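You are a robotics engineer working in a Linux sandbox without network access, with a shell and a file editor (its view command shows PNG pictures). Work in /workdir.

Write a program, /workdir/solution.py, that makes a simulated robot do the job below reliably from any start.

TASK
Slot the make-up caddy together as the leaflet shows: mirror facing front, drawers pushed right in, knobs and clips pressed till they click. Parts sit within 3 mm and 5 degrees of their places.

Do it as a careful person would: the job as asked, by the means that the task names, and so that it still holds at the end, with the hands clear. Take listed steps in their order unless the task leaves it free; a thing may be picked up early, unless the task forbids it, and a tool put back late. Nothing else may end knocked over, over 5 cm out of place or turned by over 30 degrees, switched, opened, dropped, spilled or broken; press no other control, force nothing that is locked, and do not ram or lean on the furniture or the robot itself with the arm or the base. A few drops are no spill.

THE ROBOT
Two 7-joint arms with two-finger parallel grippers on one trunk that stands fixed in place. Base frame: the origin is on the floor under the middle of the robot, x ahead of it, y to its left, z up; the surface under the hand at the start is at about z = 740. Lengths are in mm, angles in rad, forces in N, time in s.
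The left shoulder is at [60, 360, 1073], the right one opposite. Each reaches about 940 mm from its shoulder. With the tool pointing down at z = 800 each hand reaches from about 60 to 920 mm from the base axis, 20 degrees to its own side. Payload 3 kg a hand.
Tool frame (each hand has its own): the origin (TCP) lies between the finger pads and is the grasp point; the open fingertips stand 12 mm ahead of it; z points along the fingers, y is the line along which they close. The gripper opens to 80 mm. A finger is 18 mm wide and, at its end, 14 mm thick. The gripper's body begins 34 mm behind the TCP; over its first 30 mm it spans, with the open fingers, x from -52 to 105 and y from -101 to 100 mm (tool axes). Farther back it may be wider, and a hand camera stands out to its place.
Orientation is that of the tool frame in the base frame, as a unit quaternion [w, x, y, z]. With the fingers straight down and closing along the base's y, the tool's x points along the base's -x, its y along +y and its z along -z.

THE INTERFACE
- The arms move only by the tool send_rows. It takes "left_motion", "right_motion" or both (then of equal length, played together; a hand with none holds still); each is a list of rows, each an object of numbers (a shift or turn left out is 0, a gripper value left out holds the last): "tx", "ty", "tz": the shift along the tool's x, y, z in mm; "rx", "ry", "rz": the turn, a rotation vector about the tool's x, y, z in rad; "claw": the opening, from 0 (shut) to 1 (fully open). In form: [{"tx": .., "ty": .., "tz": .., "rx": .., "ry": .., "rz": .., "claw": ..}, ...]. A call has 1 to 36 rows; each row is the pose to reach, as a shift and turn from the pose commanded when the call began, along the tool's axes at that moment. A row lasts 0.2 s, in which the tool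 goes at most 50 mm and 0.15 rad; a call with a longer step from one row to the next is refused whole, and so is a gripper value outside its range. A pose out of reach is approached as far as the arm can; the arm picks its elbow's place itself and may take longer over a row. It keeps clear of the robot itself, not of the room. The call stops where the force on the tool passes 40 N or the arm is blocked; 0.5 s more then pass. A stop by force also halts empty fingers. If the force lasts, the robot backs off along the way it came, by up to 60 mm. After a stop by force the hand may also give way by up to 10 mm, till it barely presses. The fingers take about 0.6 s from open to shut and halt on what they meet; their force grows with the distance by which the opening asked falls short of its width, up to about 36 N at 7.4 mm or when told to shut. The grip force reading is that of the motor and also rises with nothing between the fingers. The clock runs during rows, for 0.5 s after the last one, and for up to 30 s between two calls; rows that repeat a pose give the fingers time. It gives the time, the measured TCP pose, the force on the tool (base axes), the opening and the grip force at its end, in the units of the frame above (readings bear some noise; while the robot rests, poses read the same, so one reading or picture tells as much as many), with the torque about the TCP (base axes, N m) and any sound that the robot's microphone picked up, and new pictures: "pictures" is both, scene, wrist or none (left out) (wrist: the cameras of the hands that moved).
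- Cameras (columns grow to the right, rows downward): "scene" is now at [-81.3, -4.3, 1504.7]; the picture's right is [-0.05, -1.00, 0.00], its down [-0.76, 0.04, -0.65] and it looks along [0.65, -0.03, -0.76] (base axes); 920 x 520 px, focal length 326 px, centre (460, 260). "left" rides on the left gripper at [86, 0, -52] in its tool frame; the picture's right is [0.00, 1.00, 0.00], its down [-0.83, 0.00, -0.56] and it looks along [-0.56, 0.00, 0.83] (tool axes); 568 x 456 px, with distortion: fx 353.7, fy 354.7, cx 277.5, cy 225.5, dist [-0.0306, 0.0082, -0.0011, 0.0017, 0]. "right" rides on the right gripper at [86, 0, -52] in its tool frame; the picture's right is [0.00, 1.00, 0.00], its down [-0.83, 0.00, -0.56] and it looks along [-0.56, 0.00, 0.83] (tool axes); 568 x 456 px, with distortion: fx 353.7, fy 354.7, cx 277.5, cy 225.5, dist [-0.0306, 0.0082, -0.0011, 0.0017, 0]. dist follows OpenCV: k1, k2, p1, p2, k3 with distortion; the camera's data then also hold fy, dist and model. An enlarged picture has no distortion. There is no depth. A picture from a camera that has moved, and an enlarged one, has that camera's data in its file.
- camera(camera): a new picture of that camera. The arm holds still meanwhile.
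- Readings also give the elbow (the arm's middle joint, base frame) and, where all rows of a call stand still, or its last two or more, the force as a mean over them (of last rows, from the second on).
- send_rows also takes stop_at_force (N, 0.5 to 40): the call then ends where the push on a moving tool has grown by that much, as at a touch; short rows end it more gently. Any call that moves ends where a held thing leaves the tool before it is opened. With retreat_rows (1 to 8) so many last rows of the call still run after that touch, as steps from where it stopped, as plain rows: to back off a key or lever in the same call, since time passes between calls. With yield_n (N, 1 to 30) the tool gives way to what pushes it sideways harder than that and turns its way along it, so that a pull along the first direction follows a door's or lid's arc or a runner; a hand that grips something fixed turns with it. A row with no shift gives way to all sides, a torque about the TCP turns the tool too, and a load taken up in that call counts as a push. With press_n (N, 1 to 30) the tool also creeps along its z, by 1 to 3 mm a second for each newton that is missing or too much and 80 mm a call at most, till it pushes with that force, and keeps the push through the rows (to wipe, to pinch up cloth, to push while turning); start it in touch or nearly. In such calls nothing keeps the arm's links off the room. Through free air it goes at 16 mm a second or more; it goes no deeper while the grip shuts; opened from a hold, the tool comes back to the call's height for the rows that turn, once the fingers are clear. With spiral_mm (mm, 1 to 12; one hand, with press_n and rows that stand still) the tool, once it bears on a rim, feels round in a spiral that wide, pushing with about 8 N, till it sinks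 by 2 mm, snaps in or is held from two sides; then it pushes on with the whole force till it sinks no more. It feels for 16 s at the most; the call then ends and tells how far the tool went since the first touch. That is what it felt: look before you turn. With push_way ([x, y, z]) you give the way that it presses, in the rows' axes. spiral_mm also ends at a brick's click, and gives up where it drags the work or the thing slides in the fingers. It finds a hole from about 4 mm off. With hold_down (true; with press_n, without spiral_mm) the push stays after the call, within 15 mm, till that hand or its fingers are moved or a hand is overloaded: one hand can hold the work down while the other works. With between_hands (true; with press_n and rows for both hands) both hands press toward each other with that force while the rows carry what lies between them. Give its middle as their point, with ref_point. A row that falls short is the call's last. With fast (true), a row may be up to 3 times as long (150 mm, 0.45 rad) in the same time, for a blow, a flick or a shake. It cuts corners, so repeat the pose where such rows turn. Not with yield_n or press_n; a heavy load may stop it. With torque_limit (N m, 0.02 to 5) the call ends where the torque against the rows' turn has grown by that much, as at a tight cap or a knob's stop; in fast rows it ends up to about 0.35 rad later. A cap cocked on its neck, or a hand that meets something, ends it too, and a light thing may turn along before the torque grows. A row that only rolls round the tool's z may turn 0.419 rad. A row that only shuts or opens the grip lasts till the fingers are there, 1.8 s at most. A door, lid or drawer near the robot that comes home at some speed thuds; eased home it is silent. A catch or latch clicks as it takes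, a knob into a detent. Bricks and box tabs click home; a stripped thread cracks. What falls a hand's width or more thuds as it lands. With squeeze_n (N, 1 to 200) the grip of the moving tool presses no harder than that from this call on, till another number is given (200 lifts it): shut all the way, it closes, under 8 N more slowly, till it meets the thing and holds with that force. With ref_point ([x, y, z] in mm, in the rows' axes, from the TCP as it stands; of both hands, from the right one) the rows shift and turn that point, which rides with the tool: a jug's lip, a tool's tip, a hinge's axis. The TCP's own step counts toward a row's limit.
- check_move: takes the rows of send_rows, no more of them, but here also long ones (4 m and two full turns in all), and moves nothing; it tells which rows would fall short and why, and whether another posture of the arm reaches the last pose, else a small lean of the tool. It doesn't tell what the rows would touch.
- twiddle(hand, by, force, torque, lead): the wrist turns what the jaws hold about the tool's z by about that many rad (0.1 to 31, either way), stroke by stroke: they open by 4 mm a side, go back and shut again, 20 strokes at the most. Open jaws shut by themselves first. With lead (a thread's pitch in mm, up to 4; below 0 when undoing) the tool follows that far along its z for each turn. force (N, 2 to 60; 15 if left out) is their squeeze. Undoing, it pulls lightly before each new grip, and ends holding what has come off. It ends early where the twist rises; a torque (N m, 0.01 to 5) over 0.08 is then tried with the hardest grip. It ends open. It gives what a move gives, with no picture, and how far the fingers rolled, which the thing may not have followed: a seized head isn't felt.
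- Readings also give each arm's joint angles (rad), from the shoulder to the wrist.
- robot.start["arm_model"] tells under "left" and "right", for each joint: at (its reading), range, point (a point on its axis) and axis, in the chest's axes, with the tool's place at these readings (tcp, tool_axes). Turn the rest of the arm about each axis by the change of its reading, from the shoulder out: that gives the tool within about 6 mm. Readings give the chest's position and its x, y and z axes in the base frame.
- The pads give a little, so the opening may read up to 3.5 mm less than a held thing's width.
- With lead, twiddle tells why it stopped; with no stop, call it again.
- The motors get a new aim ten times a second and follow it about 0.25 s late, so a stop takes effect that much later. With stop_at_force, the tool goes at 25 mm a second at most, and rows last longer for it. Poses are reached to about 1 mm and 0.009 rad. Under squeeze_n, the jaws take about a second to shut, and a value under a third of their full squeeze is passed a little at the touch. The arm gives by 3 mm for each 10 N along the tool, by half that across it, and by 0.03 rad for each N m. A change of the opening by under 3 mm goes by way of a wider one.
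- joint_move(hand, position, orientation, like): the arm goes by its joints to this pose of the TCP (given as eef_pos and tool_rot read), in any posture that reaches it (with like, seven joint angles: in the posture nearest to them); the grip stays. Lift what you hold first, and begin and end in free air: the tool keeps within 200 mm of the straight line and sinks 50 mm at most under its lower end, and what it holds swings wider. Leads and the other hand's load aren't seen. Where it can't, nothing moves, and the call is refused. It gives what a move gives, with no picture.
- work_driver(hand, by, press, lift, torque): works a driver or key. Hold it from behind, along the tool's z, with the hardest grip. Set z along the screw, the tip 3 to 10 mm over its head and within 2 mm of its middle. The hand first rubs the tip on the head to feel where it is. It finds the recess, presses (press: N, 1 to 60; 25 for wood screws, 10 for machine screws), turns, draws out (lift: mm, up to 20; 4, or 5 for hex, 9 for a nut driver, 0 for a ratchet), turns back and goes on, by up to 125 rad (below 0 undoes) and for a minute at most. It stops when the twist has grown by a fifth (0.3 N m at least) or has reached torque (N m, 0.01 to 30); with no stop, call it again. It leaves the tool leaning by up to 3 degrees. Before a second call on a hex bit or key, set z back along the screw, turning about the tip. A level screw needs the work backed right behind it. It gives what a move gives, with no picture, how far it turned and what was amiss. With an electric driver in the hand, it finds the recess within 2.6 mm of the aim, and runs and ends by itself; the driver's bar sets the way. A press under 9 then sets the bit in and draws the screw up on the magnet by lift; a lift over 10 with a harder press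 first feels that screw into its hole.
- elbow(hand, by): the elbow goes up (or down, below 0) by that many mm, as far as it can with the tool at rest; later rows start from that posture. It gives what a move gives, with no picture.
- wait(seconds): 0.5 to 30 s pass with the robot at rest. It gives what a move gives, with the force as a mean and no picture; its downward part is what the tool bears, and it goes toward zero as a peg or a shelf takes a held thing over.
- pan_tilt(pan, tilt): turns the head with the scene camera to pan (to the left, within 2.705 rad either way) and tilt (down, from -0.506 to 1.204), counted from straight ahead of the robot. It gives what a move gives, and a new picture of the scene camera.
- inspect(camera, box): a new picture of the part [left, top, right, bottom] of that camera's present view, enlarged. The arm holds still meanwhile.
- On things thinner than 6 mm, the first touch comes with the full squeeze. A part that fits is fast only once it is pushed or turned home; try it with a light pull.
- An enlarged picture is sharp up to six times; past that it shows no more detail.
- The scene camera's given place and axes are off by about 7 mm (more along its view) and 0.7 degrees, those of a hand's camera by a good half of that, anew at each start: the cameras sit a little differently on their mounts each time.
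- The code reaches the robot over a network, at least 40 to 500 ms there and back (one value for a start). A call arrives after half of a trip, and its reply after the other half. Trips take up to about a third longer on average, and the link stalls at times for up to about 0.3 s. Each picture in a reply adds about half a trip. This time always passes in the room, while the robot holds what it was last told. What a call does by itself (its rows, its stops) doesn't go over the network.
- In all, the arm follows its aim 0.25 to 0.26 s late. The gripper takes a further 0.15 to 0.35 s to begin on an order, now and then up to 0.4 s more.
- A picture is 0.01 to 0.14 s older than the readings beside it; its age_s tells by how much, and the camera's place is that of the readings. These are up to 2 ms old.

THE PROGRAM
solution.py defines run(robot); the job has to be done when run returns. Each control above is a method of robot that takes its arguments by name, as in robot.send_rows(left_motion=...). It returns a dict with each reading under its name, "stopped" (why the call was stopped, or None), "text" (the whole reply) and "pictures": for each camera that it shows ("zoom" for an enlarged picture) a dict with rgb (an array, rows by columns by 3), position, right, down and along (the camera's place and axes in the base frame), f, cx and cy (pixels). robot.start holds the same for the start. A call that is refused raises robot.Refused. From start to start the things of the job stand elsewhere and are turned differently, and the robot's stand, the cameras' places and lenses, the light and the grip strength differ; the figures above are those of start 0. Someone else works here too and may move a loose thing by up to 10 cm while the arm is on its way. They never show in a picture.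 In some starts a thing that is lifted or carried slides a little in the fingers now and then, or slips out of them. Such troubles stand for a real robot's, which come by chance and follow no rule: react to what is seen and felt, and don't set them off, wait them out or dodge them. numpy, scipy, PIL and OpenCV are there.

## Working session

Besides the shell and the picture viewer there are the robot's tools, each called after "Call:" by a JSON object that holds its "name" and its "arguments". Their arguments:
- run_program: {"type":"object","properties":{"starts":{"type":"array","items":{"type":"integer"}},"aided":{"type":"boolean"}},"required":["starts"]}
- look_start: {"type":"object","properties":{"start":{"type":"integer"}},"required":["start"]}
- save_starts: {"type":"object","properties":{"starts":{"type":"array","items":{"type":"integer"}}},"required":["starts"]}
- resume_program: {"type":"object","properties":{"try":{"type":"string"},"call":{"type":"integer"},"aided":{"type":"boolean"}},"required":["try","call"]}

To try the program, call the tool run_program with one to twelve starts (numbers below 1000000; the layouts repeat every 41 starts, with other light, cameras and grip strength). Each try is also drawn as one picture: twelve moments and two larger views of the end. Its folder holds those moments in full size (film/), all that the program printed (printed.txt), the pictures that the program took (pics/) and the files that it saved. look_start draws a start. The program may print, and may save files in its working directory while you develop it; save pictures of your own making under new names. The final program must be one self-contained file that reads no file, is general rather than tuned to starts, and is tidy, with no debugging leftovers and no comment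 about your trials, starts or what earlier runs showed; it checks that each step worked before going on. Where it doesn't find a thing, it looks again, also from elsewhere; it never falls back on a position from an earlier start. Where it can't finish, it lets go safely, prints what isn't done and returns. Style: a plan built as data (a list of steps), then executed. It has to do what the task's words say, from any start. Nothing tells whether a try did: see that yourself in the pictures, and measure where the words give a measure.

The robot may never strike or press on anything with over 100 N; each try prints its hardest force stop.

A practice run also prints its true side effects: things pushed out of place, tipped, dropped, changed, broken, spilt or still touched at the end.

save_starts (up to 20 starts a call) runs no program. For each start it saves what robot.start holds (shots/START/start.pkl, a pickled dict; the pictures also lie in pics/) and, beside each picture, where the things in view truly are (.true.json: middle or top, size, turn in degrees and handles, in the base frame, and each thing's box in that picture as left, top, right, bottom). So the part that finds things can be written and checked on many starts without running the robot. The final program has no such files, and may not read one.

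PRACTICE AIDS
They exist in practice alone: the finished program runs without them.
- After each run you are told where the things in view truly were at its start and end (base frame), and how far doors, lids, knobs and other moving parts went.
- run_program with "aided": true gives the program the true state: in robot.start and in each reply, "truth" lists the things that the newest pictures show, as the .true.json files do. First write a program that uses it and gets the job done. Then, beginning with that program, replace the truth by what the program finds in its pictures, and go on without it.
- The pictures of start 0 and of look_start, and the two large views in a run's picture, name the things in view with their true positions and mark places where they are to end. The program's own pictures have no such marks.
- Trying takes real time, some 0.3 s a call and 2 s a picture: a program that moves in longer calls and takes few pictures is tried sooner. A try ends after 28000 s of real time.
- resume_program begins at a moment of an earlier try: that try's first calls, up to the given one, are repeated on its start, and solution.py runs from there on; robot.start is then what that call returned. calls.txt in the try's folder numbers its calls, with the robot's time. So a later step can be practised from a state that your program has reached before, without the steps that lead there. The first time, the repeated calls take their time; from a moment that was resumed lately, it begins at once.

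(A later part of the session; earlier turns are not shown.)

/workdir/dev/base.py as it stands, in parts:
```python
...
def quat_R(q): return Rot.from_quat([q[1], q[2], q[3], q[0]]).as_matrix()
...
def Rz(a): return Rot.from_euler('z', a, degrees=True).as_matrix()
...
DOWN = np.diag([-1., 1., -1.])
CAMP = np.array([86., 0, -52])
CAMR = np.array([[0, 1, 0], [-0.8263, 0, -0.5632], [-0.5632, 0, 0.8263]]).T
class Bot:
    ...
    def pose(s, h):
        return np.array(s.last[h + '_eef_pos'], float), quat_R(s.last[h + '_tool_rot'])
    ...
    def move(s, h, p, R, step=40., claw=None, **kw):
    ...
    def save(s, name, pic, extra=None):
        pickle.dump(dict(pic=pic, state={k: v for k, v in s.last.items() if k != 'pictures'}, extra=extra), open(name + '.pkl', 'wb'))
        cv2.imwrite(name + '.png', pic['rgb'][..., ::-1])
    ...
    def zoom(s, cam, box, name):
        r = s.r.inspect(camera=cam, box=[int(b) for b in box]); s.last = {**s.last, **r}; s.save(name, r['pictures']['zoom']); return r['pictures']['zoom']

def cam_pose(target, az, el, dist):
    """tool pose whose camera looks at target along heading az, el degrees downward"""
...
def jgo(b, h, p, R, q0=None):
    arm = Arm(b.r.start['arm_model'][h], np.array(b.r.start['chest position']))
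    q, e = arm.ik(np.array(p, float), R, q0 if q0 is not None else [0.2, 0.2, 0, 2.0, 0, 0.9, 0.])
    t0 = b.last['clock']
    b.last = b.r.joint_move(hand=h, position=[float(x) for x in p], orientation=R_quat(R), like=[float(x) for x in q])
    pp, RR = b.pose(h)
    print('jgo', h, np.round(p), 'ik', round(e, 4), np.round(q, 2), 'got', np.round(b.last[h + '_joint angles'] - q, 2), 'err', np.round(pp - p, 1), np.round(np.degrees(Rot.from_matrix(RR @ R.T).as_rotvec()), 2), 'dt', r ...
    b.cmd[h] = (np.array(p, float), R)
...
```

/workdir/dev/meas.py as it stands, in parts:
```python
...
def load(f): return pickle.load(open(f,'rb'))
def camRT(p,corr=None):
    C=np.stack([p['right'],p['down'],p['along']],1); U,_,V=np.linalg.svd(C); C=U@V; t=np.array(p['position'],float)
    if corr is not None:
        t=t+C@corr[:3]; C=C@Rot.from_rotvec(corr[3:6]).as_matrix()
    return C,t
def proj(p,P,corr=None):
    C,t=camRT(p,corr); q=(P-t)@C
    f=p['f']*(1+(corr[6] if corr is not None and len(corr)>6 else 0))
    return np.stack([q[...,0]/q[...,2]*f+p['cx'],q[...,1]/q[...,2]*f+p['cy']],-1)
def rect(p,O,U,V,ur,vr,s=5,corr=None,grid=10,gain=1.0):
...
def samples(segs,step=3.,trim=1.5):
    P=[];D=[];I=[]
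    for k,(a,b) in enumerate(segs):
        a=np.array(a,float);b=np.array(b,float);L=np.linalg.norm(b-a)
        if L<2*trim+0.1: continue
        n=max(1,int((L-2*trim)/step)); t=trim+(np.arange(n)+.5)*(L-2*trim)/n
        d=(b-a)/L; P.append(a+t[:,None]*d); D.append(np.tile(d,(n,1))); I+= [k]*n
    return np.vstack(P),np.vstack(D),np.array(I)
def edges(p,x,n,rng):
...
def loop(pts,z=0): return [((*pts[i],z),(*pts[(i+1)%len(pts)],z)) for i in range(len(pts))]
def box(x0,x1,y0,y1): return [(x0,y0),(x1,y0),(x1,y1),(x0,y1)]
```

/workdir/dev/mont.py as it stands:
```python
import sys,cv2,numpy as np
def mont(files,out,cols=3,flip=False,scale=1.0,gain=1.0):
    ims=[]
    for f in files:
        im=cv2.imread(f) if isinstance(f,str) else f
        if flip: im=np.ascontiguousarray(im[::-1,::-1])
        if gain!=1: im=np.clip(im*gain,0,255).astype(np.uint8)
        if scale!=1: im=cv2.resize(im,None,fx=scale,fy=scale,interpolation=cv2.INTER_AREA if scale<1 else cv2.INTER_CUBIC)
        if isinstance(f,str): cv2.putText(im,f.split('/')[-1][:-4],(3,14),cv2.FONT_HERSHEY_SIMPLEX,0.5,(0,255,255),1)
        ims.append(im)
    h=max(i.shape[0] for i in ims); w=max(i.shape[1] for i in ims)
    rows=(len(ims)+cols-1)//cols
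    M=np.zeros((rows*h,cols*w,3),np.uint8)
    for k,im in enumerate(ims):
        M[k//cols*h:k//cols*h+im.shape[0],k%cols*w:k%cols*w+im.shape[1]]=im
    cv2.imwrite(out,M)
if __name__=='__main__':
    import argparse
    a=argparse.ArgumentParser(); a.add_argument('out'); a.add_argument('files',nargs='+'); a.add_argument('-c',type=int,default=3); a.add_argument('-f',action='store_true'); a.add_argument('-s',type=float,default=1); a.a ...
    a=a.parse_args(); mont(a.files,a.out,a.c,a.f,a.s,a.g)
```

Call:
{"name": "run_program", "arguments": {"starts": [0], "aided": true}}

```text
start 0: the program ran to its end; ended at 143 s after 86 calls; force stops 1, the hardest at 42 N; side effects: none; picture: runs/009_start0/film.png
truly, at the start (base frame, mm): caddy base middle [478.0, -66.0, 746.0], turned -143.0 degrees; sloping side wall middle [578.0, 238.0, 792.0], turned -90.0 degrees; left post wall middle [578.0, 151.0, 830.0], turned -90.0 degrees; sloping side wall middle [578.0, 196.0, 792.0], turned -90.0 degrees; right post wall middle [578.0, 115.0, 830.0], turned -90.0 degrees; pocket front middle [701.0, 240.0, 772.0], turned 90.0 degrees; pocket divider middle [746.0, 240.0, 782.0], turned 90.0 degrees; pocket front middle [701.0, 144.0, 772.0], turned -90.0 degrees; pocket divider middle [746.0, 144.0, 782.0], turned -90.0 degrees; arched mirror middle [790.0, 192.0, 783.0], turned -90.0 degrees; long back board middle [793.0, -75.0, 788.0], turned -90.0 degrees; drawer shelf middle [726.0, -290.0, 758.0], turned -90.0 degrees; window board middle [724.0, -427.0, 758.0], turned -90.0 degrees; small drawer middle [583.0, -301.0, 759.0], turned -99.0 degrees; small drawer middle [555.0, -442.0, 759.0], turned -67.0 degrees; brush cup middle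 [702.0, 384.0, 790.0], turned 4.0 degrees
truly, at the end (base frame, mm): caddy base middle [478.0, -66.0, 746.0], turned -143.0 degrees; sloping side wall middle [578.0, 235.0, 792.0], turned -90.0 degrees; left post wall middle [578.0, 151.0, 830.0], turned -90.0 degrees; sloping side wall middle [578.0, 196.0, 792.0], turned -90.0 degrees; right post wall middle [578.0, 115.0, 830.0], turned -90.0 degrees; pocket front middle [701.0, 235.0, 774.0], turned 89.0 degrees; pocket divider middle [746.0, 239.0, 782.0], turned 90.0 degrees; pocket front middle [701.0, 144.0, 772.0], turned -90.0 degrees; pocket divider middle [746.0, 144.0, 782.0], turned -90.0 degrees; arched mirror middle [790.0, 191.0, 783.0], turned -90.0 degrees; long back board middle [793.0, -75.0, 788.0], turned -90.0 degrees; drawer shelf middle [726.0, -290.0, 758.0], turned -90.0 degrees; window board middle [724.0, -427.0, 758.0], turned -90.0 degrees; small drawer middle [583.0, -301.0, 759.0], turned -99.0 degrees; small drawer middle [555.0, -442.0, 759.0], turned -67.0 degrees; brush cup middle [703.0, 396.0, 790.0], turned 1.0 degrees
eft [ 790.  192. 1000.] ik 0.0 [ 0.23  0.72 -0.    1.18 -0.    1.24 -1.34] got [ 0.03 -0.   -0.04  0.    0.03 -0.   -0.02] err [ 0.  -0.1  0. ] [-0.16 -0.   -0.16] dt 2.0 None [320.5, 295.2, 1253.7]
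claw 15.5 0.1 [0.6, -0.6, 0.5]
claw 5.7 35.6 [0.0, 0.9, -0.1]
[0.4, 0.5, -0.5]
jgo left [ 430.  120. 1000.] ik 0.0 [ 0.58 -0.22 -0.    2.52  0.    0.85  0.58] got [-0.02  0.    0.02  0.    0.01  0.   -0.  ] err [-0.3  0.3  0.1] [0.11 0.11 0.  ] dt 3.5 None [68.5, 353.1, 1399.7]
mirror [-0.3, -0.9, 0.3] 5.7
jgo left [ 790.  192. 1020.] ik 0.0 [ 0.23  0.71 -0.    1.14 -0.    1.28 -1.34] got [-0.02 -0.    0.03  0.01 -0.02 -0.01  0.01] err [0.  0.6 0.4] [-0.08 -0.24  0.32] dt 4.6 None [323.6, 303.4, 1258.1]
SHORT [1.4 2.1 2. ] clock: 137.5
left_eef_pos: [791.4, 194.1, 844.0]
left_tool_rot: [0.0, 0.708, 0.706, 0.0]
left_wrist_force: [0.0, -0.2, 0.6]
left_torque: [0.02, 0.0, 0.0]
left_grip_width: 5.7
left_grasp_force: 36.0
left_joint angles: [0.197, 0.908, 0.038, 1.272, -0.035, 0.962, -1.335]
left_elbow: [352.0, 299.3, 1202.4]
right_eef_pos: [429.7, -99.8, 1052.3]
right_tool_rot: [-0.245, 0.663, -0.663, -0.247]
right_wrist_force: [1.1, 0.3, 0.5]
right_torque: [-0.01, 0.02, 0.0]
right_grip_width: 80.0
right_grasp_force: 0.1
right_joint angles: [0.503, -0.363, -0.044, 2.613, 0.944, 0.785, -1.77]
right_elbow: [31.4, -379.9, 1397.9]
left joints allow a turn about the tool's z of: [2.618, -3.665]
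chest position: [-0.2, 0.1, 1073.1]
chest axes: [[1.0, 0.0, 0.0002], [0.0, 1.0, 0.0001], [-0.0002, -0.0001, 1.0]]
head pan, tilt: [-0.052, 0.862]
stops so far: 1, the hardest at 42 N
claw 16.4 0.1 [0.1, -0.4, 0.7]
SHORT [-3.4 -0.3 -2.5] clock: 143.0
left_eef_pos: [786.6, 191.7, 997.5]
left_tool_rot: [0.001, 0.707, 0.708, 0.001]
left_wrist_force: [-0.2, 0.5, -0.5]
left_torque: [0.0, -0.03, -0.01]
left_grip_width: 16.4
left_grasp_force: 0.1
left_joint angles: [0.213, 0.71, 0.023, 1.211, -0.016, 1.218, -1.333]
left_elbow: [321.9, 302.1, 1257.6]
right_eef_pos: [430.0, -99.8, 1052.2]
right_tool_rot: [-0.245, 0.663, -0.663, -0.247]
right_wrist_force: [-0.2, 0.5, -1.4]
right_torque: [0.01, 0.01, 0.0]
right_grip_width: 80.0
right_grasp_force: 0.1
right_joint angles: [0.503, -0.363, -0.044, 2.613, 0.944, 0.785, -1.77]
right_elbow: [31.4, -379.9, 1397.9]
left joints allow a turn about the tool's z of: [2.443, -3.665]
chest position: [0.1, 0.1, 1073.1]
chest axes: [[1.0, 0.0, -0.0002], [0.0, 1.0, 0.0], [0.0002, 0.0, 1.0]]
head pan, tilt: [-0.052, 0.862]
stops so far: 1, the hardest at 42 N
```

```bash
cd /workdir; grep -E "^(claw|SHORT|STOPP|stopped|post|side|div|front|mirror|\[)" runs/009_start0/printed.txt | cut -c1-150; python3 - <<'EOF'
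import sys; sys.path.insert(0,'/workdir/dev')
from meas import *
import glob
ims=[f'runs/009_start0/{n}_{k}.png' for n in ['post','side','div','front','mirror'] for k in ['0','own']]
mont(ims,'pics/m1.png',4,scale=0.7,flip=True)
EOF
```

```text
claw 15.9 0.1 [0.1, 0.1, -0.3]
claw 4.8 35.8 [0.6, 0.3, 0.4]
[0.1, -0.1, -0.8]
post [-0.2, -0.6, -0.2] 4.8
claw 16.1 0.1 [-0.3, -0.2, 0.6]
claw 16.1 0.1 [-0.9, 0.4, -0.2]
claw 4.6 35.9 [0.2, -0.5, 0.4]
[-0.1, 0.5, -0.8]
SHORT [ 1.  -2.3  1.8] clock: 39.9
side [-0.8, 0.3, -0.8] 4.6
claw 15.8 0.1 [-0.2, 0.9, 1.0]
claw 15.8 0.0 [0.1, 0.3, -1.0]
claw 4.4 35.8 [0.2, 0.0, -0.3]
[0.5, -0.3, -0.2]
div [0.0, -0.1, 0.1] 4.4
claw 15.6 0.1 [-0.6, -0.1, -0.5]
claw 15.6 0.0 [0.2, 0.2, 0.6]
SHORT [ 4.   3.  16.4] clock: 87.1
STOPPED clock: 89.6
stopped in row 8 (left hand): the force on the tool passed its limit at 42 N (the readings are from after the stop); the commanded pose is now the mea
claw 4.9 36.2 [-16.2, 3.2, 9.2]
[0.3, -0.4, -0.5]
SHORT [ 3.5  1.1 -1.5] clock: 94.9
front [-0.1, -0.6, -0.6] 4.2
STOPPED clock: 111.7
stopped in row 6 (left hand): the force on the tool changed by as much as was asked; the commanded pose now lies on the row's line, as far along as th
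claw 15.5 0.1 [0.4, 0.1, 0.4]
claw 15.5 0.1 [0.6, -0.6, 0.5]
claw 5.7 35.6 [0.0, 0.9, -0.1]
[0.4, 0.5, -0.5]
mirror [-0.3, -0.9, 0.3] 5.7
SHORT [1.4 2.1 2. ] clock: 137.5
claw 16.4 0.1 [0.1, -0.4, 0.7]
SHORT [-3.4 -0.3 -2.5] clock: 143.0
```

View /workdir/pics/m1.png

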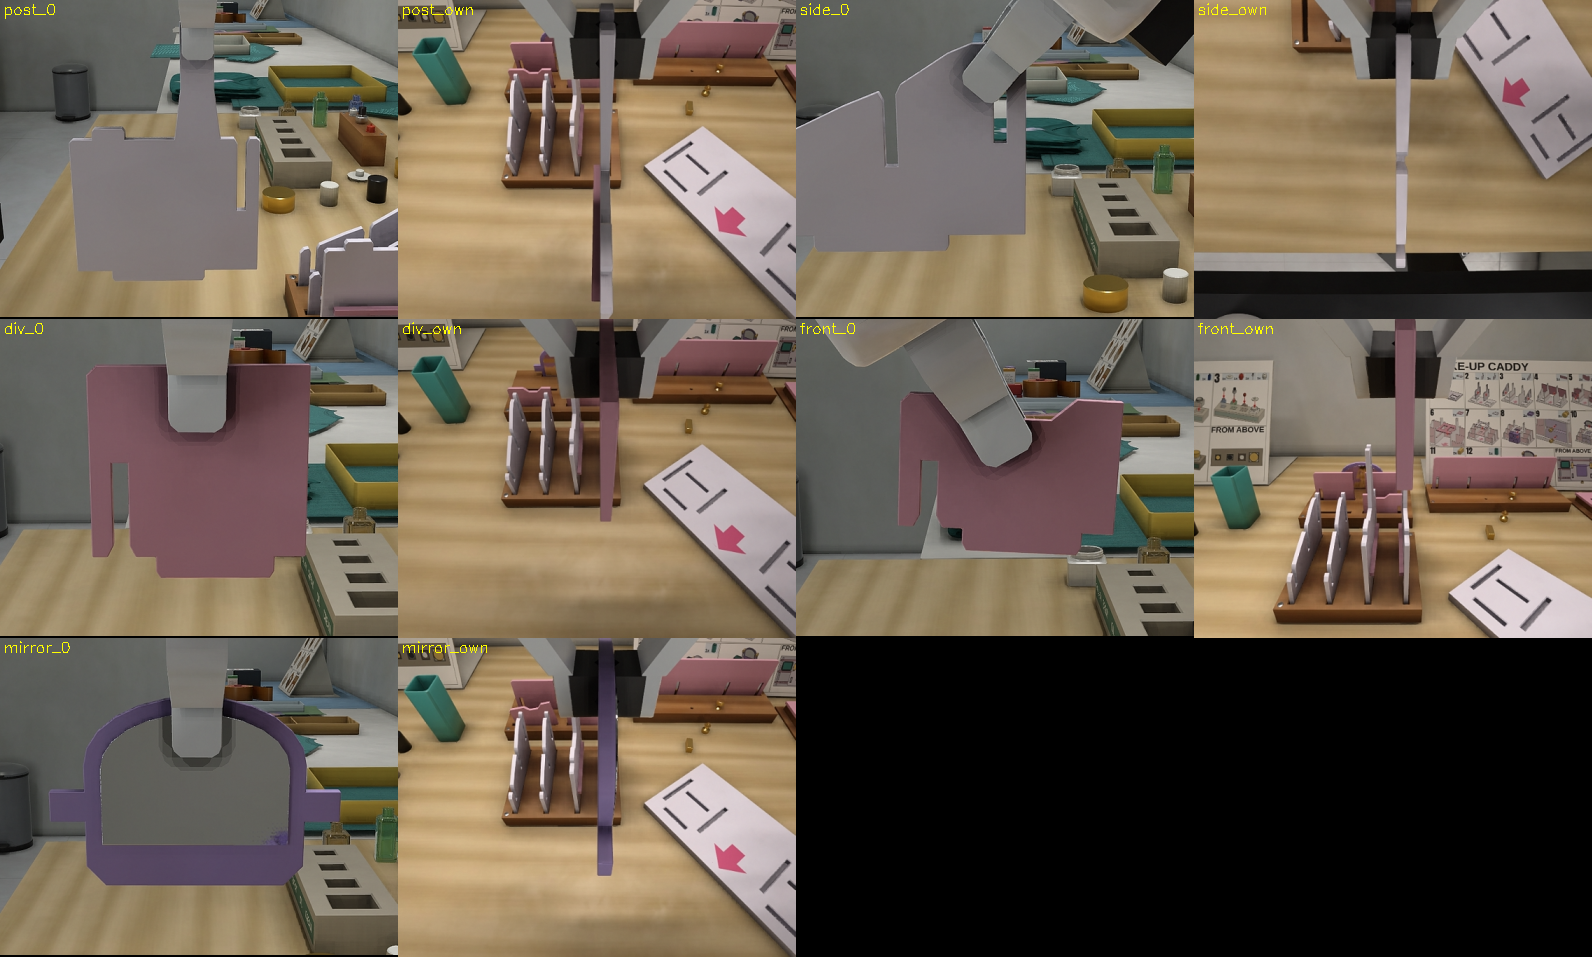

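```bash
cd /workdir; python3 - <<'EOF'
import sys; sys.path.insert(0,'/workdir/dev')
from meas import *
corr=np.r_[2,1.35,-2.4,np.radians([.12,-.19,.28])]
L=lambda n:load(f'runs/009_start0/{n}.pkl')['pic']
a=rect(L('post_0'),[410,117.5,1000-905+752],[1,0,0],[0,0,1],(-70,70),(-15,170),5,corr,gain=1.3)
p=load('runs/006_start0/wl1_0.pkl')['pic']; cl=np.r_[1.48,-1.13,5.53,np.radians([-.216,.072,-.14])]
b=rect(p,[578,154+2.0,752],[1,0,0],[0,0,1],(-70,70),(-15,170),5,cl,gain=1.3)
mont([a,b],'pics/m1.png',2)
a=rect(L('side_0'),[386,117.5,1000-828+752],[1,0,0],[0,0,1],(-65,65),(-12,95),6,corr,gain=1.3)
b=rect(p,[578,240.5,752],[1,0,0],[0,0,1],(-65,65),(-12,95),6,cl,gain=1.3)
c=rect(L('div_0'),[430,117.5,1000-810+752],[1,0,0],[0,0,1],(-50,50),(-12,70),7.8,corr,gain=1.3)
d=rect(L('mirror_0'),[430,117,1000-812+746],[1,0,0],[0,0,1],(-60,60),(-5,85),6.5,corr,gain=1.6)
mont([a,b,c,d],'pics/m2.png',2)
EOF
```

```text
(no output)
```

View /workdir/pics/m1.png

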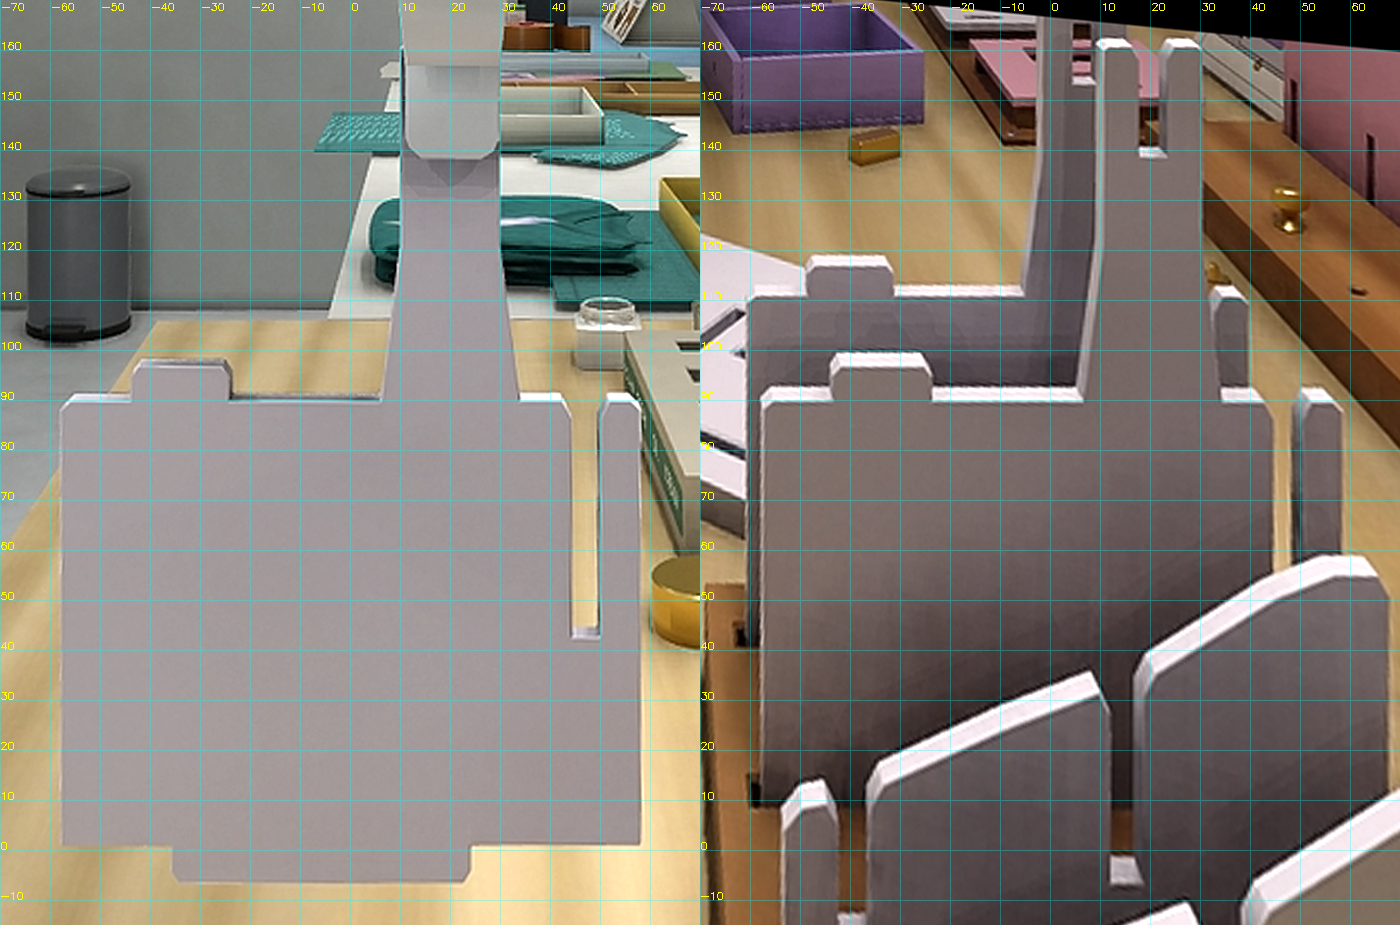

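View /workdir/pics/m2.png

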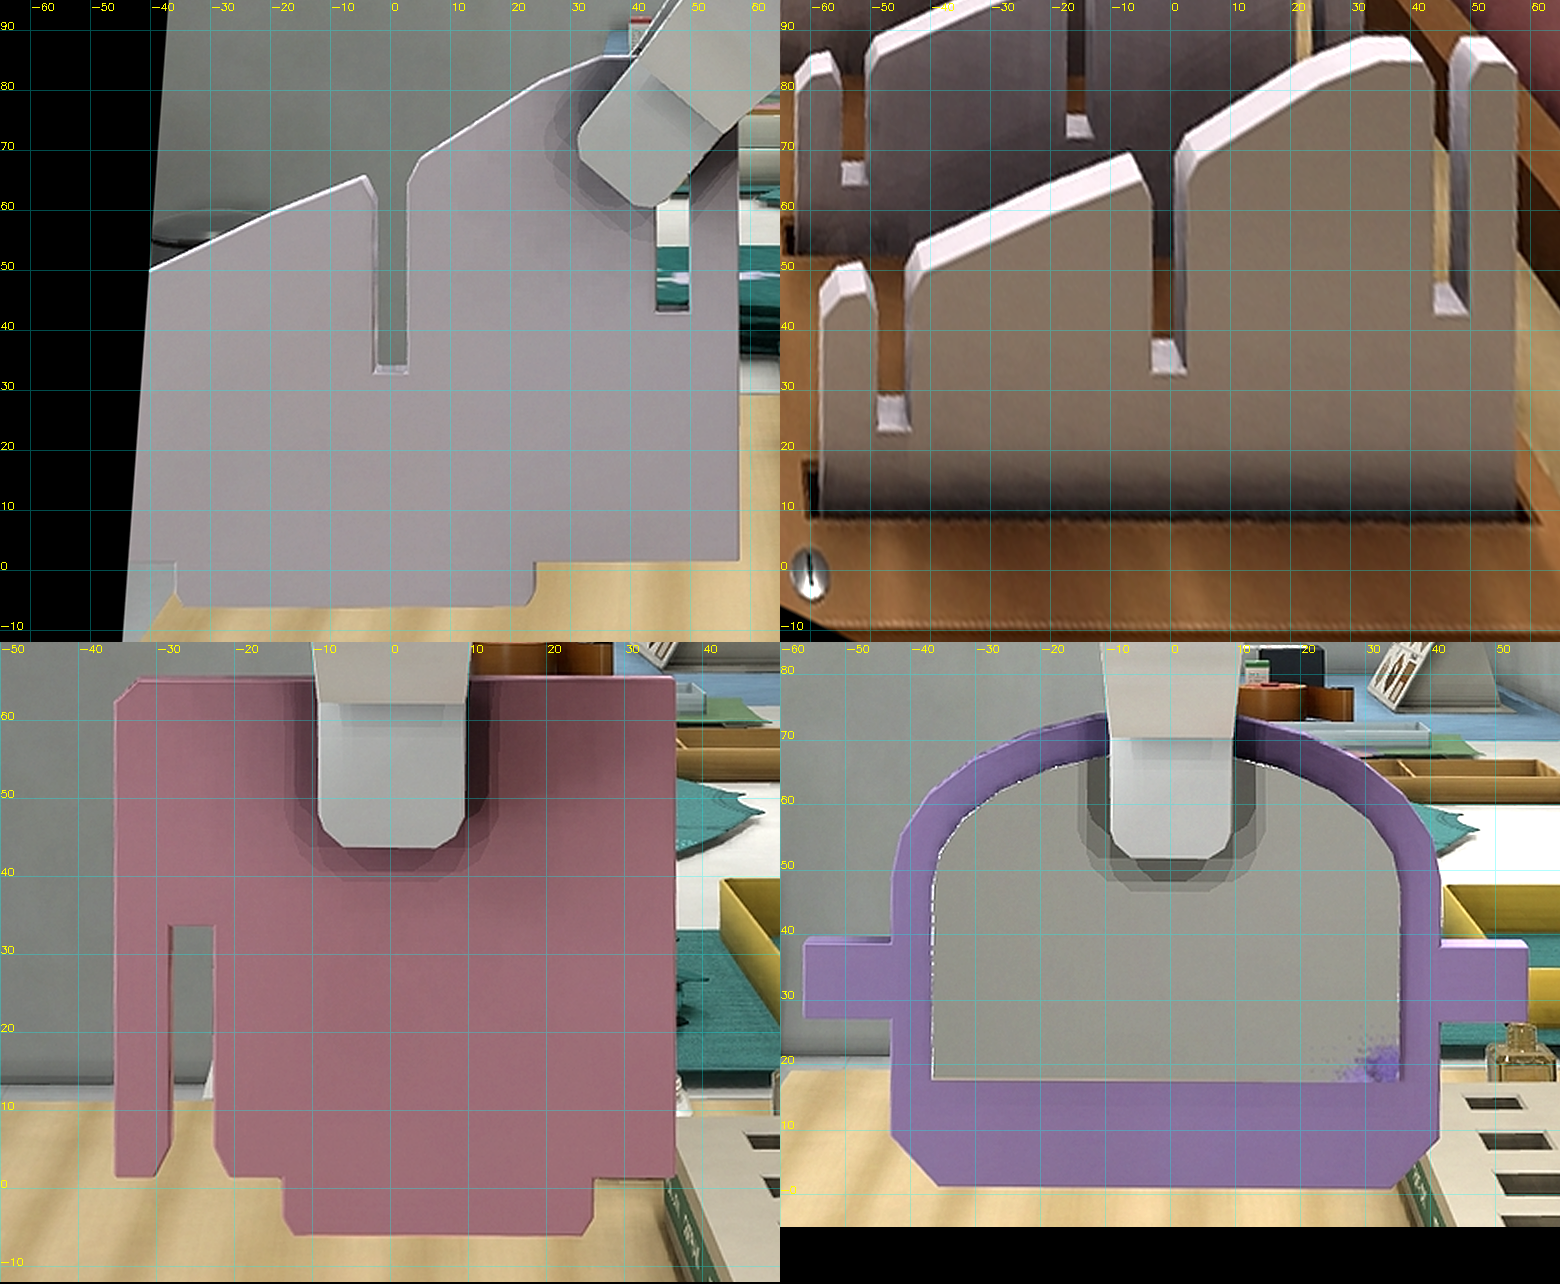

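```bash
cd /workdir
cat > dev/ex7.py <<'EOF'
def run(robot):
    b = Bot(robot)
    jgo(b, 'left', [400, 400, 1050], DOWN)
    B = np.array([478, -66, 752.])
    p, R = cam_pose(B, 20, 60, 300)
    jgo(b, 'right', p, R)
    rng = np.random.default_rng(0)
    def rep(tag):
        pp, RR = b.pose('right'); print(tag, b.last['clock'], np.round(pp - b.cmd['right'][0], 1), np.round(np.degrees(Rot.from_matrix(RR @ b.cmd['right'][1].T).as_rotvec()), 2))
    for k in range(12):
        d = rng.normal(size=3) * (1 if k % 2 else 12)
        b.move('right', p + d, R, step=5 if k < 8 else 40); rep(f'move {np.round(d,1)}')
        if k % 3 == 0:
            b.zoom('right', [110, 90, 450, 362], f'n{k:02d}a')
        b.last = robot.wait(seconds=1); rep('   wait')
        b.zoom('right', [110, 90, 450, 362], f'n{k:02d}b')
        if k % 4 == 0:
            b.last = robot.wait(seconds=2); rep('   wait')
            b.zoom('right', [110, 90, 450, 362], f'n{k:02d}c')
    r = robot.camera(camera='right'); print(r.keys(), r['text'])
    b.last = robot.pan_tilt(pan=-0.3, tilt=0.9); print(b.last['pictures']['scene']['position'])
    b.save('sc', b.last['pictures']['scene'])
EOF
cat dev/base.py dev/ex7.py > solution.py
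```

```text
(no output)
```

Call:
{"name": "run_program", "arguments": {"starts": [0], "aided": true}}

```text
start 0: the program ran to its end; ended at 60 s after 50 calls; force stops 0; side effects: none; picture: runs/010_start0/film.png
truly, at the start (base frame, mm): caddy base middle [478.0, -66.0, 746.0], turned -143.0 degrees; sloping side wall middle [578.0, 238.0, 792.0], turned -90.0 degrees; left post wall middle [578.0, 151.0, 830.0], turned -90.0 degrees; sloping side wall middle [578.0, 196.0, 792.0], turned -90.0 degrees; right post wall middle [578.0, 115.0, 830.0], turned -90.0 degrees; pocket front middle [701.0, 240.0, 772.0], turned 90.0 degrees; pocket divider middle [746.0, 240.0, 782.0], turned 90.0 degrees; pocket front middle [701.0, 144.0, 772.0], turned -90.0 degrees; pocket divider middle [746.0, 144.0, 782.0], turned -90.0 degrees; arched mirror middle [790.0, 192.0, 783.0], turned -90.0 degrees; long back board middle [793.0, -75.0, 788.0], turned -90.0 degrees; drawer shelf middle [726.0, -290.0, 758.0], turned -90.0 degrees; window board middle [724.0, -427.0, 758.0], turned -90.0 degrees; small drawer middle [583.0, -301.0, 759.0], turned -99.0 degrees; small drawer middle [555.0, -442.0, 759.0], turned -67.0 degrees; brush cup middle [702.0, 384.0, 790.0], turned 4.0 degrees
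truly, at the end (base frame, mm): caddy base middle [478.0, -66.0, 746.0], turned -143.0 degrees; sloping side wall middle [578.0, 238.0, 792.0], turned -90.0 degrees; left post wall middle [578.0, 151.0, 830.0], turned -90.0 degrees; sloping side wall middle [578.0, 196.0, 792.0], turned -90.0 degrees; right post wall middle [578.0, 115.0, 830.0], turned -90.0 degrees; pocket front middle [701.0, 240.0, 772.0], turned 90.0 degrees; pocket divider middle [746.0, 240.0, 782.0], turned 90.0 degrees; pocket front middle [701.0, 144.0, 772.0], turned -90.0 degrees; pocket divider middle [746.0, 144.0, 782.0], turned -90.0 degrees; arched mirror middle [790.0, 192.0, 783.0], turned -90.0 degrees; long back board middle [793.0, -75.0, 788.0], turned -90.0 degrees; drawer shelf middle [726.0, -290.0, 758.0], turned -90.0 degrees; window board middle [724.0, -427.0, 758.0], turned -90.0 degrees; small drawer middle [583.0, -301.0, 759.0], turned -99.0 degrees; small drawer middle [555.0, -442.0, 759.0], turned -67.0 degrees; brush cup middle [702.0, 384.0, 790.0], turned 4.0 degrees
jgo left [ 400  400 1050] ik 0.0 [-0.12 -0.63 -0.    2.72  0.    1.05 -0.12] got [ 0.  0. -0.  0. -0. -0.  0.] err [-0.3  0.4  0. ] [-0.11  0.    0.  ] dt 1.9 None [-60.2, 341.1, 1376.9]
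jgo right [414. -89. 954.] ik 0.0 [ 0.65 -0.09 -0.    2.5   0.03  0.81  0.28] got [-0.07 -0.    0.07  0.    0.   -0.   -0.  ] err [-0.1  0.7 -0.3] [-0.13 -0.23  0.06] dt 1.9 None [100.2, -327.0, 1395.4]
move [ 1.5 -1.6  7.7] 5.0 [-0.4 -0.3 -0. ] [ 0.07 -0.08 -0.06]
   wait 7.1 [-0.4 -0.3  0.2] [ 0.07 -0.08 -0.06]
   wait 10.2 [-0.4 -0.3  0.2] [ 0.07 -0.08 -0.06]
move [ 0.1 -0.5  0.4] 11.8 [-0.3  0.1  0.2] [-0.05 -0.1  -0.05]
   wait 13.5 [-0.3  0.1  0.4] [ 0.07 -0.08 -0.06]
move [15.6 11.4 -8.4] 15.7 [1.  0.4 0.5] [-0.05 -0.1  -0.05]
   wait 17.5 [1.  0.3 0.6] [ 0.07 -0.08 -0.06]
move [-1.3 -0.6  0. ] 19.6 [-1.2 -0.2 -0.3] [ 0.09 -0.19 -0.06]
   wait 21.7 [-1.  -0.2 -0.3] [ 0.07 -0.08 -0.06]
move [-27.9  -2.6 -15. ] 24.2 [ 0.7 -0.1  0. ] [ 0.09 -0.19 -0.06]
   wait 26.0 [ 0.5 -0.1  0. ] [ 0.07 -0.08 -0.06]
   wait 29.1 [ 0.5 -0.1  0. ] [ 0.07 -0.08 -0.06]
move [-0.7 -0.5 -0.3] 31.7 [0.5 0.  0.6] [ 0.07 -0.08 -0.06]
   wait 33.4 [0.4 0.1 0.6] [ 0.07 -0.08 -0.06]
move [ 4.9 12.5 -1.5] 35.2 [-0.2  0.4 -0.1] [-0.05 -0.1  -0.05]
   wait 37.5 [-0.2  0.1 -0.2] [ 0.07 -0.08 -0.06]
move [ 1.4 -0.7  0.4] 39.3 [-0.1  0.3  0.4] [ 0.07 -0.08 -0.06]
   wait 41.1 [-0.1  0.4  0.4] [ 0.07 -0.08 -0.06]
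move [10.8  1.1 -8.9] 42.5 [-0.2  0.7  0.3] [ 0.07 -0.08 -0.06]
   wait 44.2 [0.1 0.3 0.3] [ 0.07 -0.08 -0.06]
   wait 47.4 [0.1 0.3 0.3] [ 0.07 -0.08 -0.06]
move [-0.9 -0.5  0.2] 48.8 [-0.5  1.  -0.2] [-0.03 -0.21 -0.05]
   wait 50.9 [-0.4  0.8  0.2] [ 0.07 -0.08 -0.06]
move [-12.1  -2.5  -1.9] 52.2 [0.5 0.4 0.6] [-0.05 -0.1  -0.05]
   wait 54.0 [0.2 0.4 0.7] [ 0.07 -0.08 -0.06]
move [0.5 0.2 0.4] 55.3 [-0.4  0.2  0.8] [ 0.07 -0.08 -0.06]
   wait 57.1 [-0.6  0.1  0.7] [ 0.07 -0.08 -0.06]
dict_keys(['stopped', 'text', 'taken', 'truth', 'pictures']) taken
[ -87.1  -23.7 1501.5]
```

```bash
cd /workdir/dev; cat > cal2.py <<'EOF'
from meas import *
import glob
segs=loop(box(-126,126,-64,64))+loop([(-10,-15),(10,-15),(10,-33),(25,-33),(0,-55),(-25,-33),(-10,-33)])
P,D,I=samples(segs)
he=np.r_[2,1.35,-2.4,np.radians([.12,-.19,.28])]
R=Rz(-143.4); B=np.array([477.8,-66.2,752]); W=P@R.T+B
for f in sorted(glob.glob(sorted(glob.glob('/workdir/runs/*_start0'))[-1]+'/n*.pkl')):
    d=load(f); p=d['pic']; c=he.copy()
    for rng in (12,6,3,2):
        x=proj(p,W,c); t=proj(p,W+D@R.T*.1,c)-x; t/=np.linalg.norm(t,axis=1)[:,None]; n=np.stack([-t[:,1],t[:,0]],1)
        off,g=edges(p,x,n,rng); ok=g>0; tg=x+off[:,None]*n
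        r=least_squares(lambda c:np.r_[((proj(p,W,c)-tg)*n).sum(1)[ok]],c,loss='cauchy',f_scale=rng/6,x_scale=[1,1,1,.003,.003,.003]); c=r.x
    C,t=camRT(p,c); Bc=(B-t)@C   # true base centre in camera frame
    C0,t0=camRT(p,he); e1=t0+C0@Bc-B
    Rt=quat_R(d['state']['right_tool_rot']); tt=np.array(d['state']['right_eef_pos'])
    Cn,tn=camRT(p); 
    p2=dict(p); p2['position']=tt+Cn@CAMR.T@CAMP; C2,t2=camRT(p2,he); e2=t2+C2@Bc-B
    print(f[-8:-4],'cam',np.round(e1,2),'eef+camR',np.round(e2,2),'rot',np.round(np.degrees(Rot.from_matrix(C0@C.T).as_rotvec()),2),'cam-eef',np.round(Rt.T@(tn-tt),1),np.round(np.degrees(Rot.from_matrix(CAMR.T@Rt.T@Cn).as_rotvec()),2))
EOF
python3 cal2.py
```

```text
n00a cam [ 0.14 -0.29  0.42] eef+camR [ 0.04 -0.04 -0.5 ] rot [-0.08 -0.03 -0.09] cam-eef [ 86.  -0. -53.] [ 0.04 -0.18 -0.05]
n00b cam [ 0.08 -0.26  0.4 ] eef+camR [ 0.07 -0.   -0.32] rot [-0.09 -0.04 -0.09] cam-eef [ 86.1   0.  -52.8] [ 0.03 -0.18 -0.05]
n00c cam [ 0.09 -0.25  0.4 ] eef+camR [ 0.09  0.   -0.32] rot [-0.08 -0.04 -0.09] cam-eef [ 86.1   0.  -52.8] [ 0.03 -0.18 -0.05]
n01b cam [ 0.08 -0.41  0.71] eef+camR [ 0.17 -0.06 -0.04] rot [-0.05 -0.03 -0.09] cam-eef [ 86.2  -0.  -52.7] [ 0.02 -0.18 -0.05]
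n02b cam [-0.17 -0.02  0.7 ] eef+camR [ 0.14  0.33 -0.11] rot [-0.11 -0.03 -0.09] cam-eef [ 86.4   0.  -52.8] [ 0.04 -0.17 -0.06]
n03a cam [-0.12 -0.27  0.61] eef+camR [-0.15  0.07 -0.04] rot [-0.01 -0.02 -0.1 ] cam-eef [ 86.   -0.1 -52.8] [ 0.12 -0.16 -0.02]
n03b cam [-0.09 -0.28  0.6 ] eef+camR [-0.01  0.08 -0.04] rot [-0.01 -0.02 -0.11] cam-eef [ 86.2  -0.  -52.6] [ 0.02 -0.18 -0.03]
n04b cam [-0.1  -0.3   0.75] eef+camR [-0.1   0.01  0.13] rot [ 0.04  0.06 -0.06] cam-eef [ 86.1  -0.1 -52.7] [ 0.03 -0.16 -0.07]
n04c cam [-0.09 -0.3   0.76] eef+camR [-0.09  0.01  0.13] rot [ 0.04  0.05 -0.06] cam-eef [ 86.1  -0.1 -52.7] [ 0.03 -0.17 -0.07]
n05b cam [-0.15 -0.37  0.61] eef+camR [0.14 0.12 0.1 ] rot [-0.08 -0.02 -0.11] cam-eef [ 86.4  -0.1 -52.5] [ 0.04 -0.2  -0.04]
n06a cam [ 0.12 -0.44  0.48] eef+camR [ 0.1   0.51 -0.06] rot [-0.1  -0.05 -0.1 ] cam-eef [ 86.3  -0.8 -52.5] [-0.   -0.09  0.02]
n06b cam [ 0.05 -0.42  0.47] eef+camR [ 0.13  0.23 -0.17] rot [-0.1  -0.05 -0.1 ] cam-eef [ 86.3  -0.3 -52.6] [ 0.02 -0.18 -0.05]
n07b cam [ 0.11 -0.46  0.58] eef+camR [-0.09  0.08 -0.15] rot [-0.09 -0.03 -0.1 ] cam-eef [ 86.   -0.3 -52.8] [ 0.03 -0.18 -0.05]
n08b cam [ 0.02 -0.21  0.47] eef+camR [ 0.12  0.04 -0.25] rot [-0.11 -0.05 -0.1 ] cam-eef [ 86.2   0.  -52.8] [ 0.03 -0.18 -0.06]
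n08c cam [ 0.03 -0.2   0.48] eef+camR [ 0.12  0.04 -0.25] rot [-0.11 -0.05 -0.09] cam-eef [ 86.2   0.  -52.8] [ 0.03 -0.18 -0.06]
n09a cam [-0.03 -0.27  0.55] eef+camR [-0.04  0.22 -0.6 ] rot [-0.01 -0.01 -0.09] cam-eef [ 86.2  -0.4 -53.3] [ 0.1  -0.03  0.02]
n09b cam [-0.02 -0.2   0.49] eef+camR [ 0.08  0.11 -0.24] rot [-0.02 -0.01 -0.09] cam-eef [ 86.2  -0.  -52.7] [ 0.02 -0.15 -0.05]
n10b cam [-0.12 -0.07  0.72] eef+camR [ 0.17  0.06 -0.11] rot [ 0.03  0.01 -0.09] cam-eef [ 86.4   0.2 -52.8] [ 0.02 -0.17 -0.05]
n11b cam [ 0.22 -0.49  0.52] eef+camR [ 0.21 -0.04 -0.21] rot [-0.06 -0.02 -0.1 ] cam-eef [ 86.2  -0.2 -52.8] [ 0.02 -0.18 -0.05]
```

```bash
cd /workdir; cat >> dev/meas.py <<'EOF'
HE0={'right':np.r_[2.06,1.35,-2.43,np.radians([.123,-.194,.279])],'left':np.r_[1.48,-1.13,5.53,np.radians([-.216,.072,-.14])]}
def L0(f,h):
    d=load('/workdir/runs/'+f+'.pkl'); p=dict(d['pic']); C,_=camRT(p); p['position']=np.array(d['state'][h+'_eef_pos'])+C@CAMR.T@CAMP
    C,t=camRT(p,HE0[h]); p['position']=t; p['right'],p['down'],p['along']=C.T; return p
EOF
python3 - <<'EOF'
import sys; sys.path.insert(0,'/workdir/dev')
from meas import *
X=[0,-1,0];Y=[1,0,0];Z=[0,0,1]
a=rect(L0('006_start0/sh0_0','right'),[726,-290,761],X,Y,(-65,65),(-58,58),6,gain=1.3)
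b=rect(L0('006_start0/sh0_1','right'),[724,-427,761],X,Y,(-65,65),(-58,58),6,gain=1.3)
R=Rz(-99)
c=rect(L0('006_start0/dr0_0','right'),[583,-301,777],R[:,0],R[:,1],(-65,65),(-58,58),6,gain=1.3)
d=rect(L0('006_start0/dr1_0','right'),np.array([583,-301,740])-50*R[:,1],R[:,0],Z,(-50,50),(-5,42),7.8,gain=1.5)
e=rect(L0('006_start0/bb_0','right'),[790.5,-75,746],X,Z,(-130,130),(0,90),3,gain=1.3,grid=20)
mont([a,b,c,np.vstack([d[:,:780],e[:,:780]])],'pics/m1.png',2)
EOF
```

```text
(no output)
```

View /workdir/pics/m1.png

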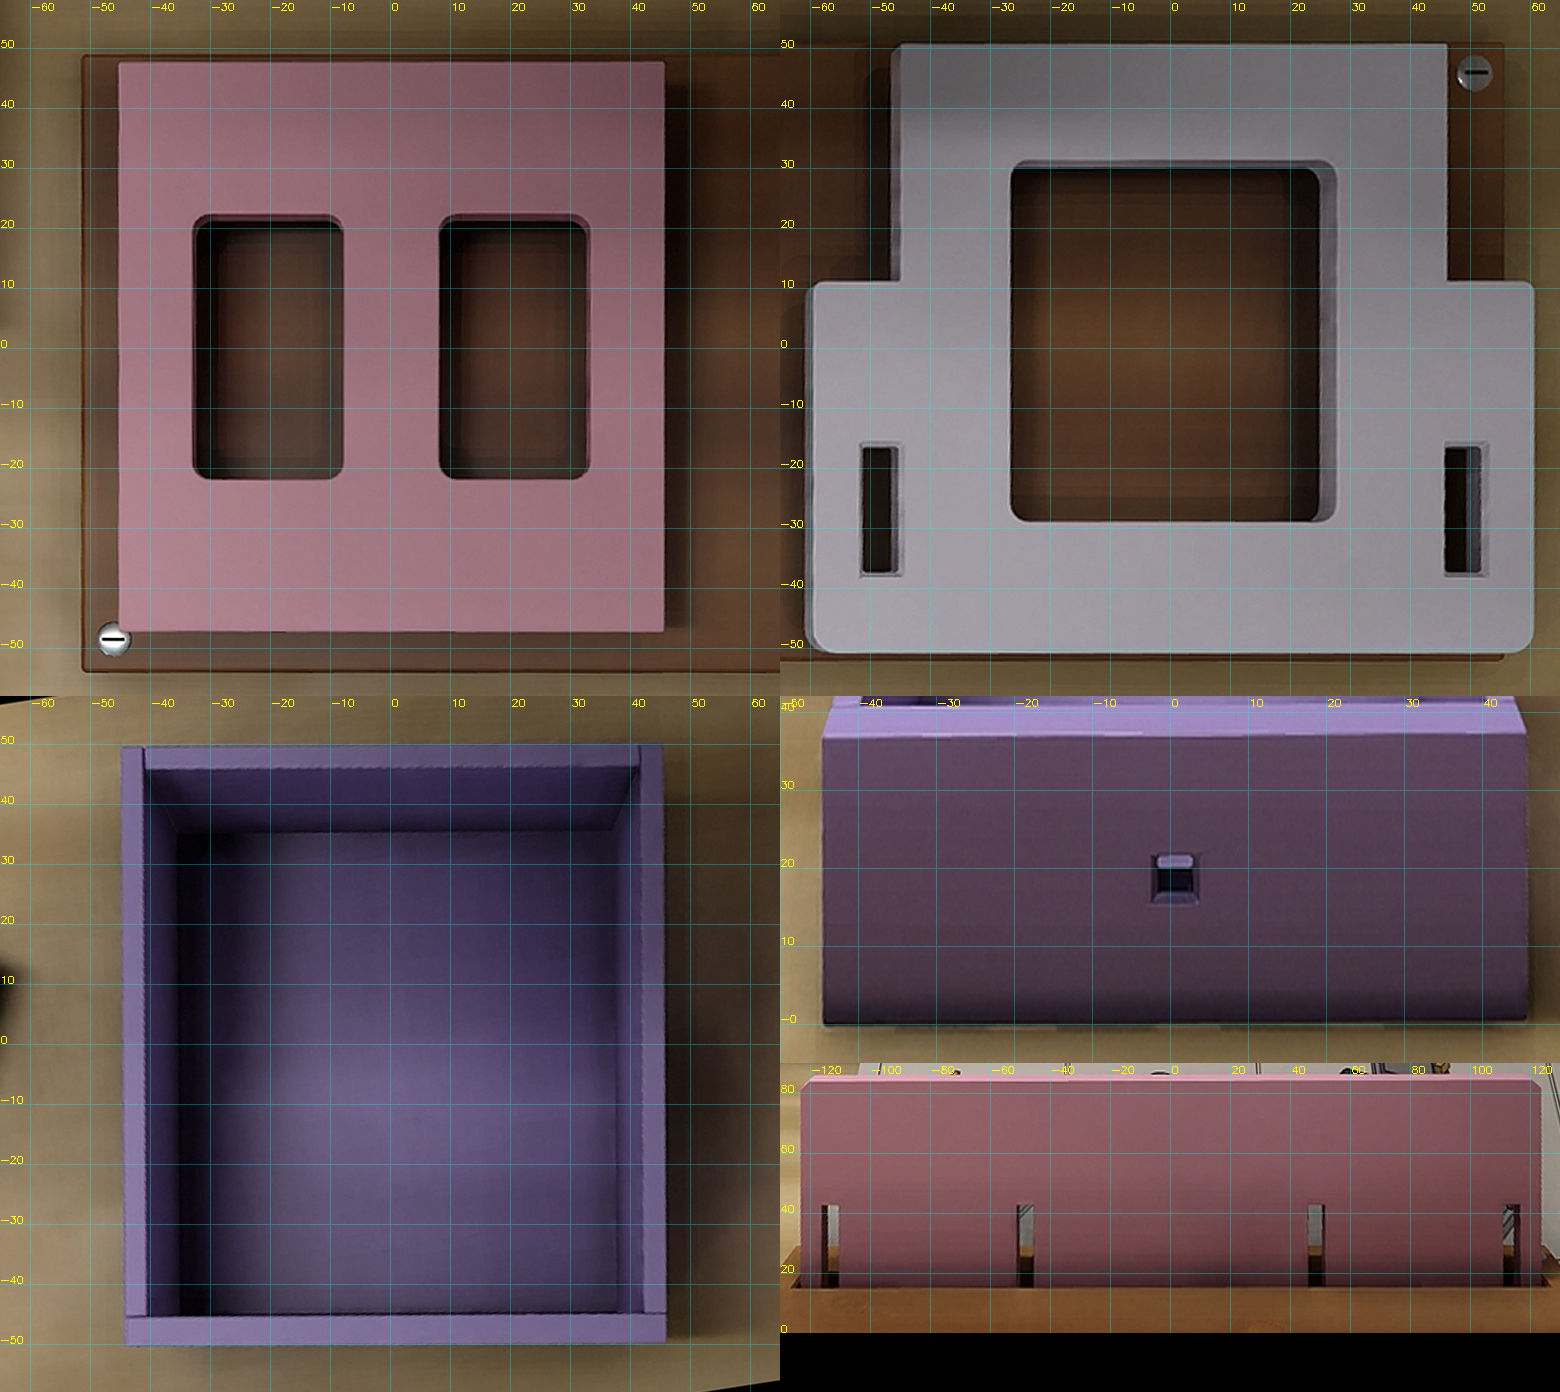

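```bash
cd /workdir; python3 - <<'EOF'
import sys; sys.path.insert(0,'/workdir/dev')
from meas import *
X=[0,-1,0];Y=[1,0,0];Z=[0,0,1]
a=rect(L0('006_start0/pk0_0','left'),[0,0,762],X,Y,(-310,-75),(660,830),3.3,gain=1.2)
b=rect(L0('006_start0/wl0_0','left'),[0,0,762],X,Y,(-290,-55),(490,660),3.3,gain=1.2)
c=rect(L0('007_start2/all','right'),[0,-50,762],X,Y,(-80,390),(640,810),1.65,gain=1.2,grid=20)
d=rect(L0('006_start0/sm0_0','right'),[0,0,762],X,Y,(-10,160),(690,810),4.5,gain=1.2)
e=rect(L0('006_start0/pk0_0','left'),[698.5,0,753.5],X,Z,(-285,-185),(0,60),7.7,gain=1.2)
s=pickle.load(open('shots/0/start.pkl','rb'))['pictures']['scene']
f=rect(s,[0,0,740],X,Y,(-600,700),(100,1150),0.55,grid=100)
mont([a,b,c,d,e,f],'pics/m1.png',2)
EOF
```

```text
(no output)
```

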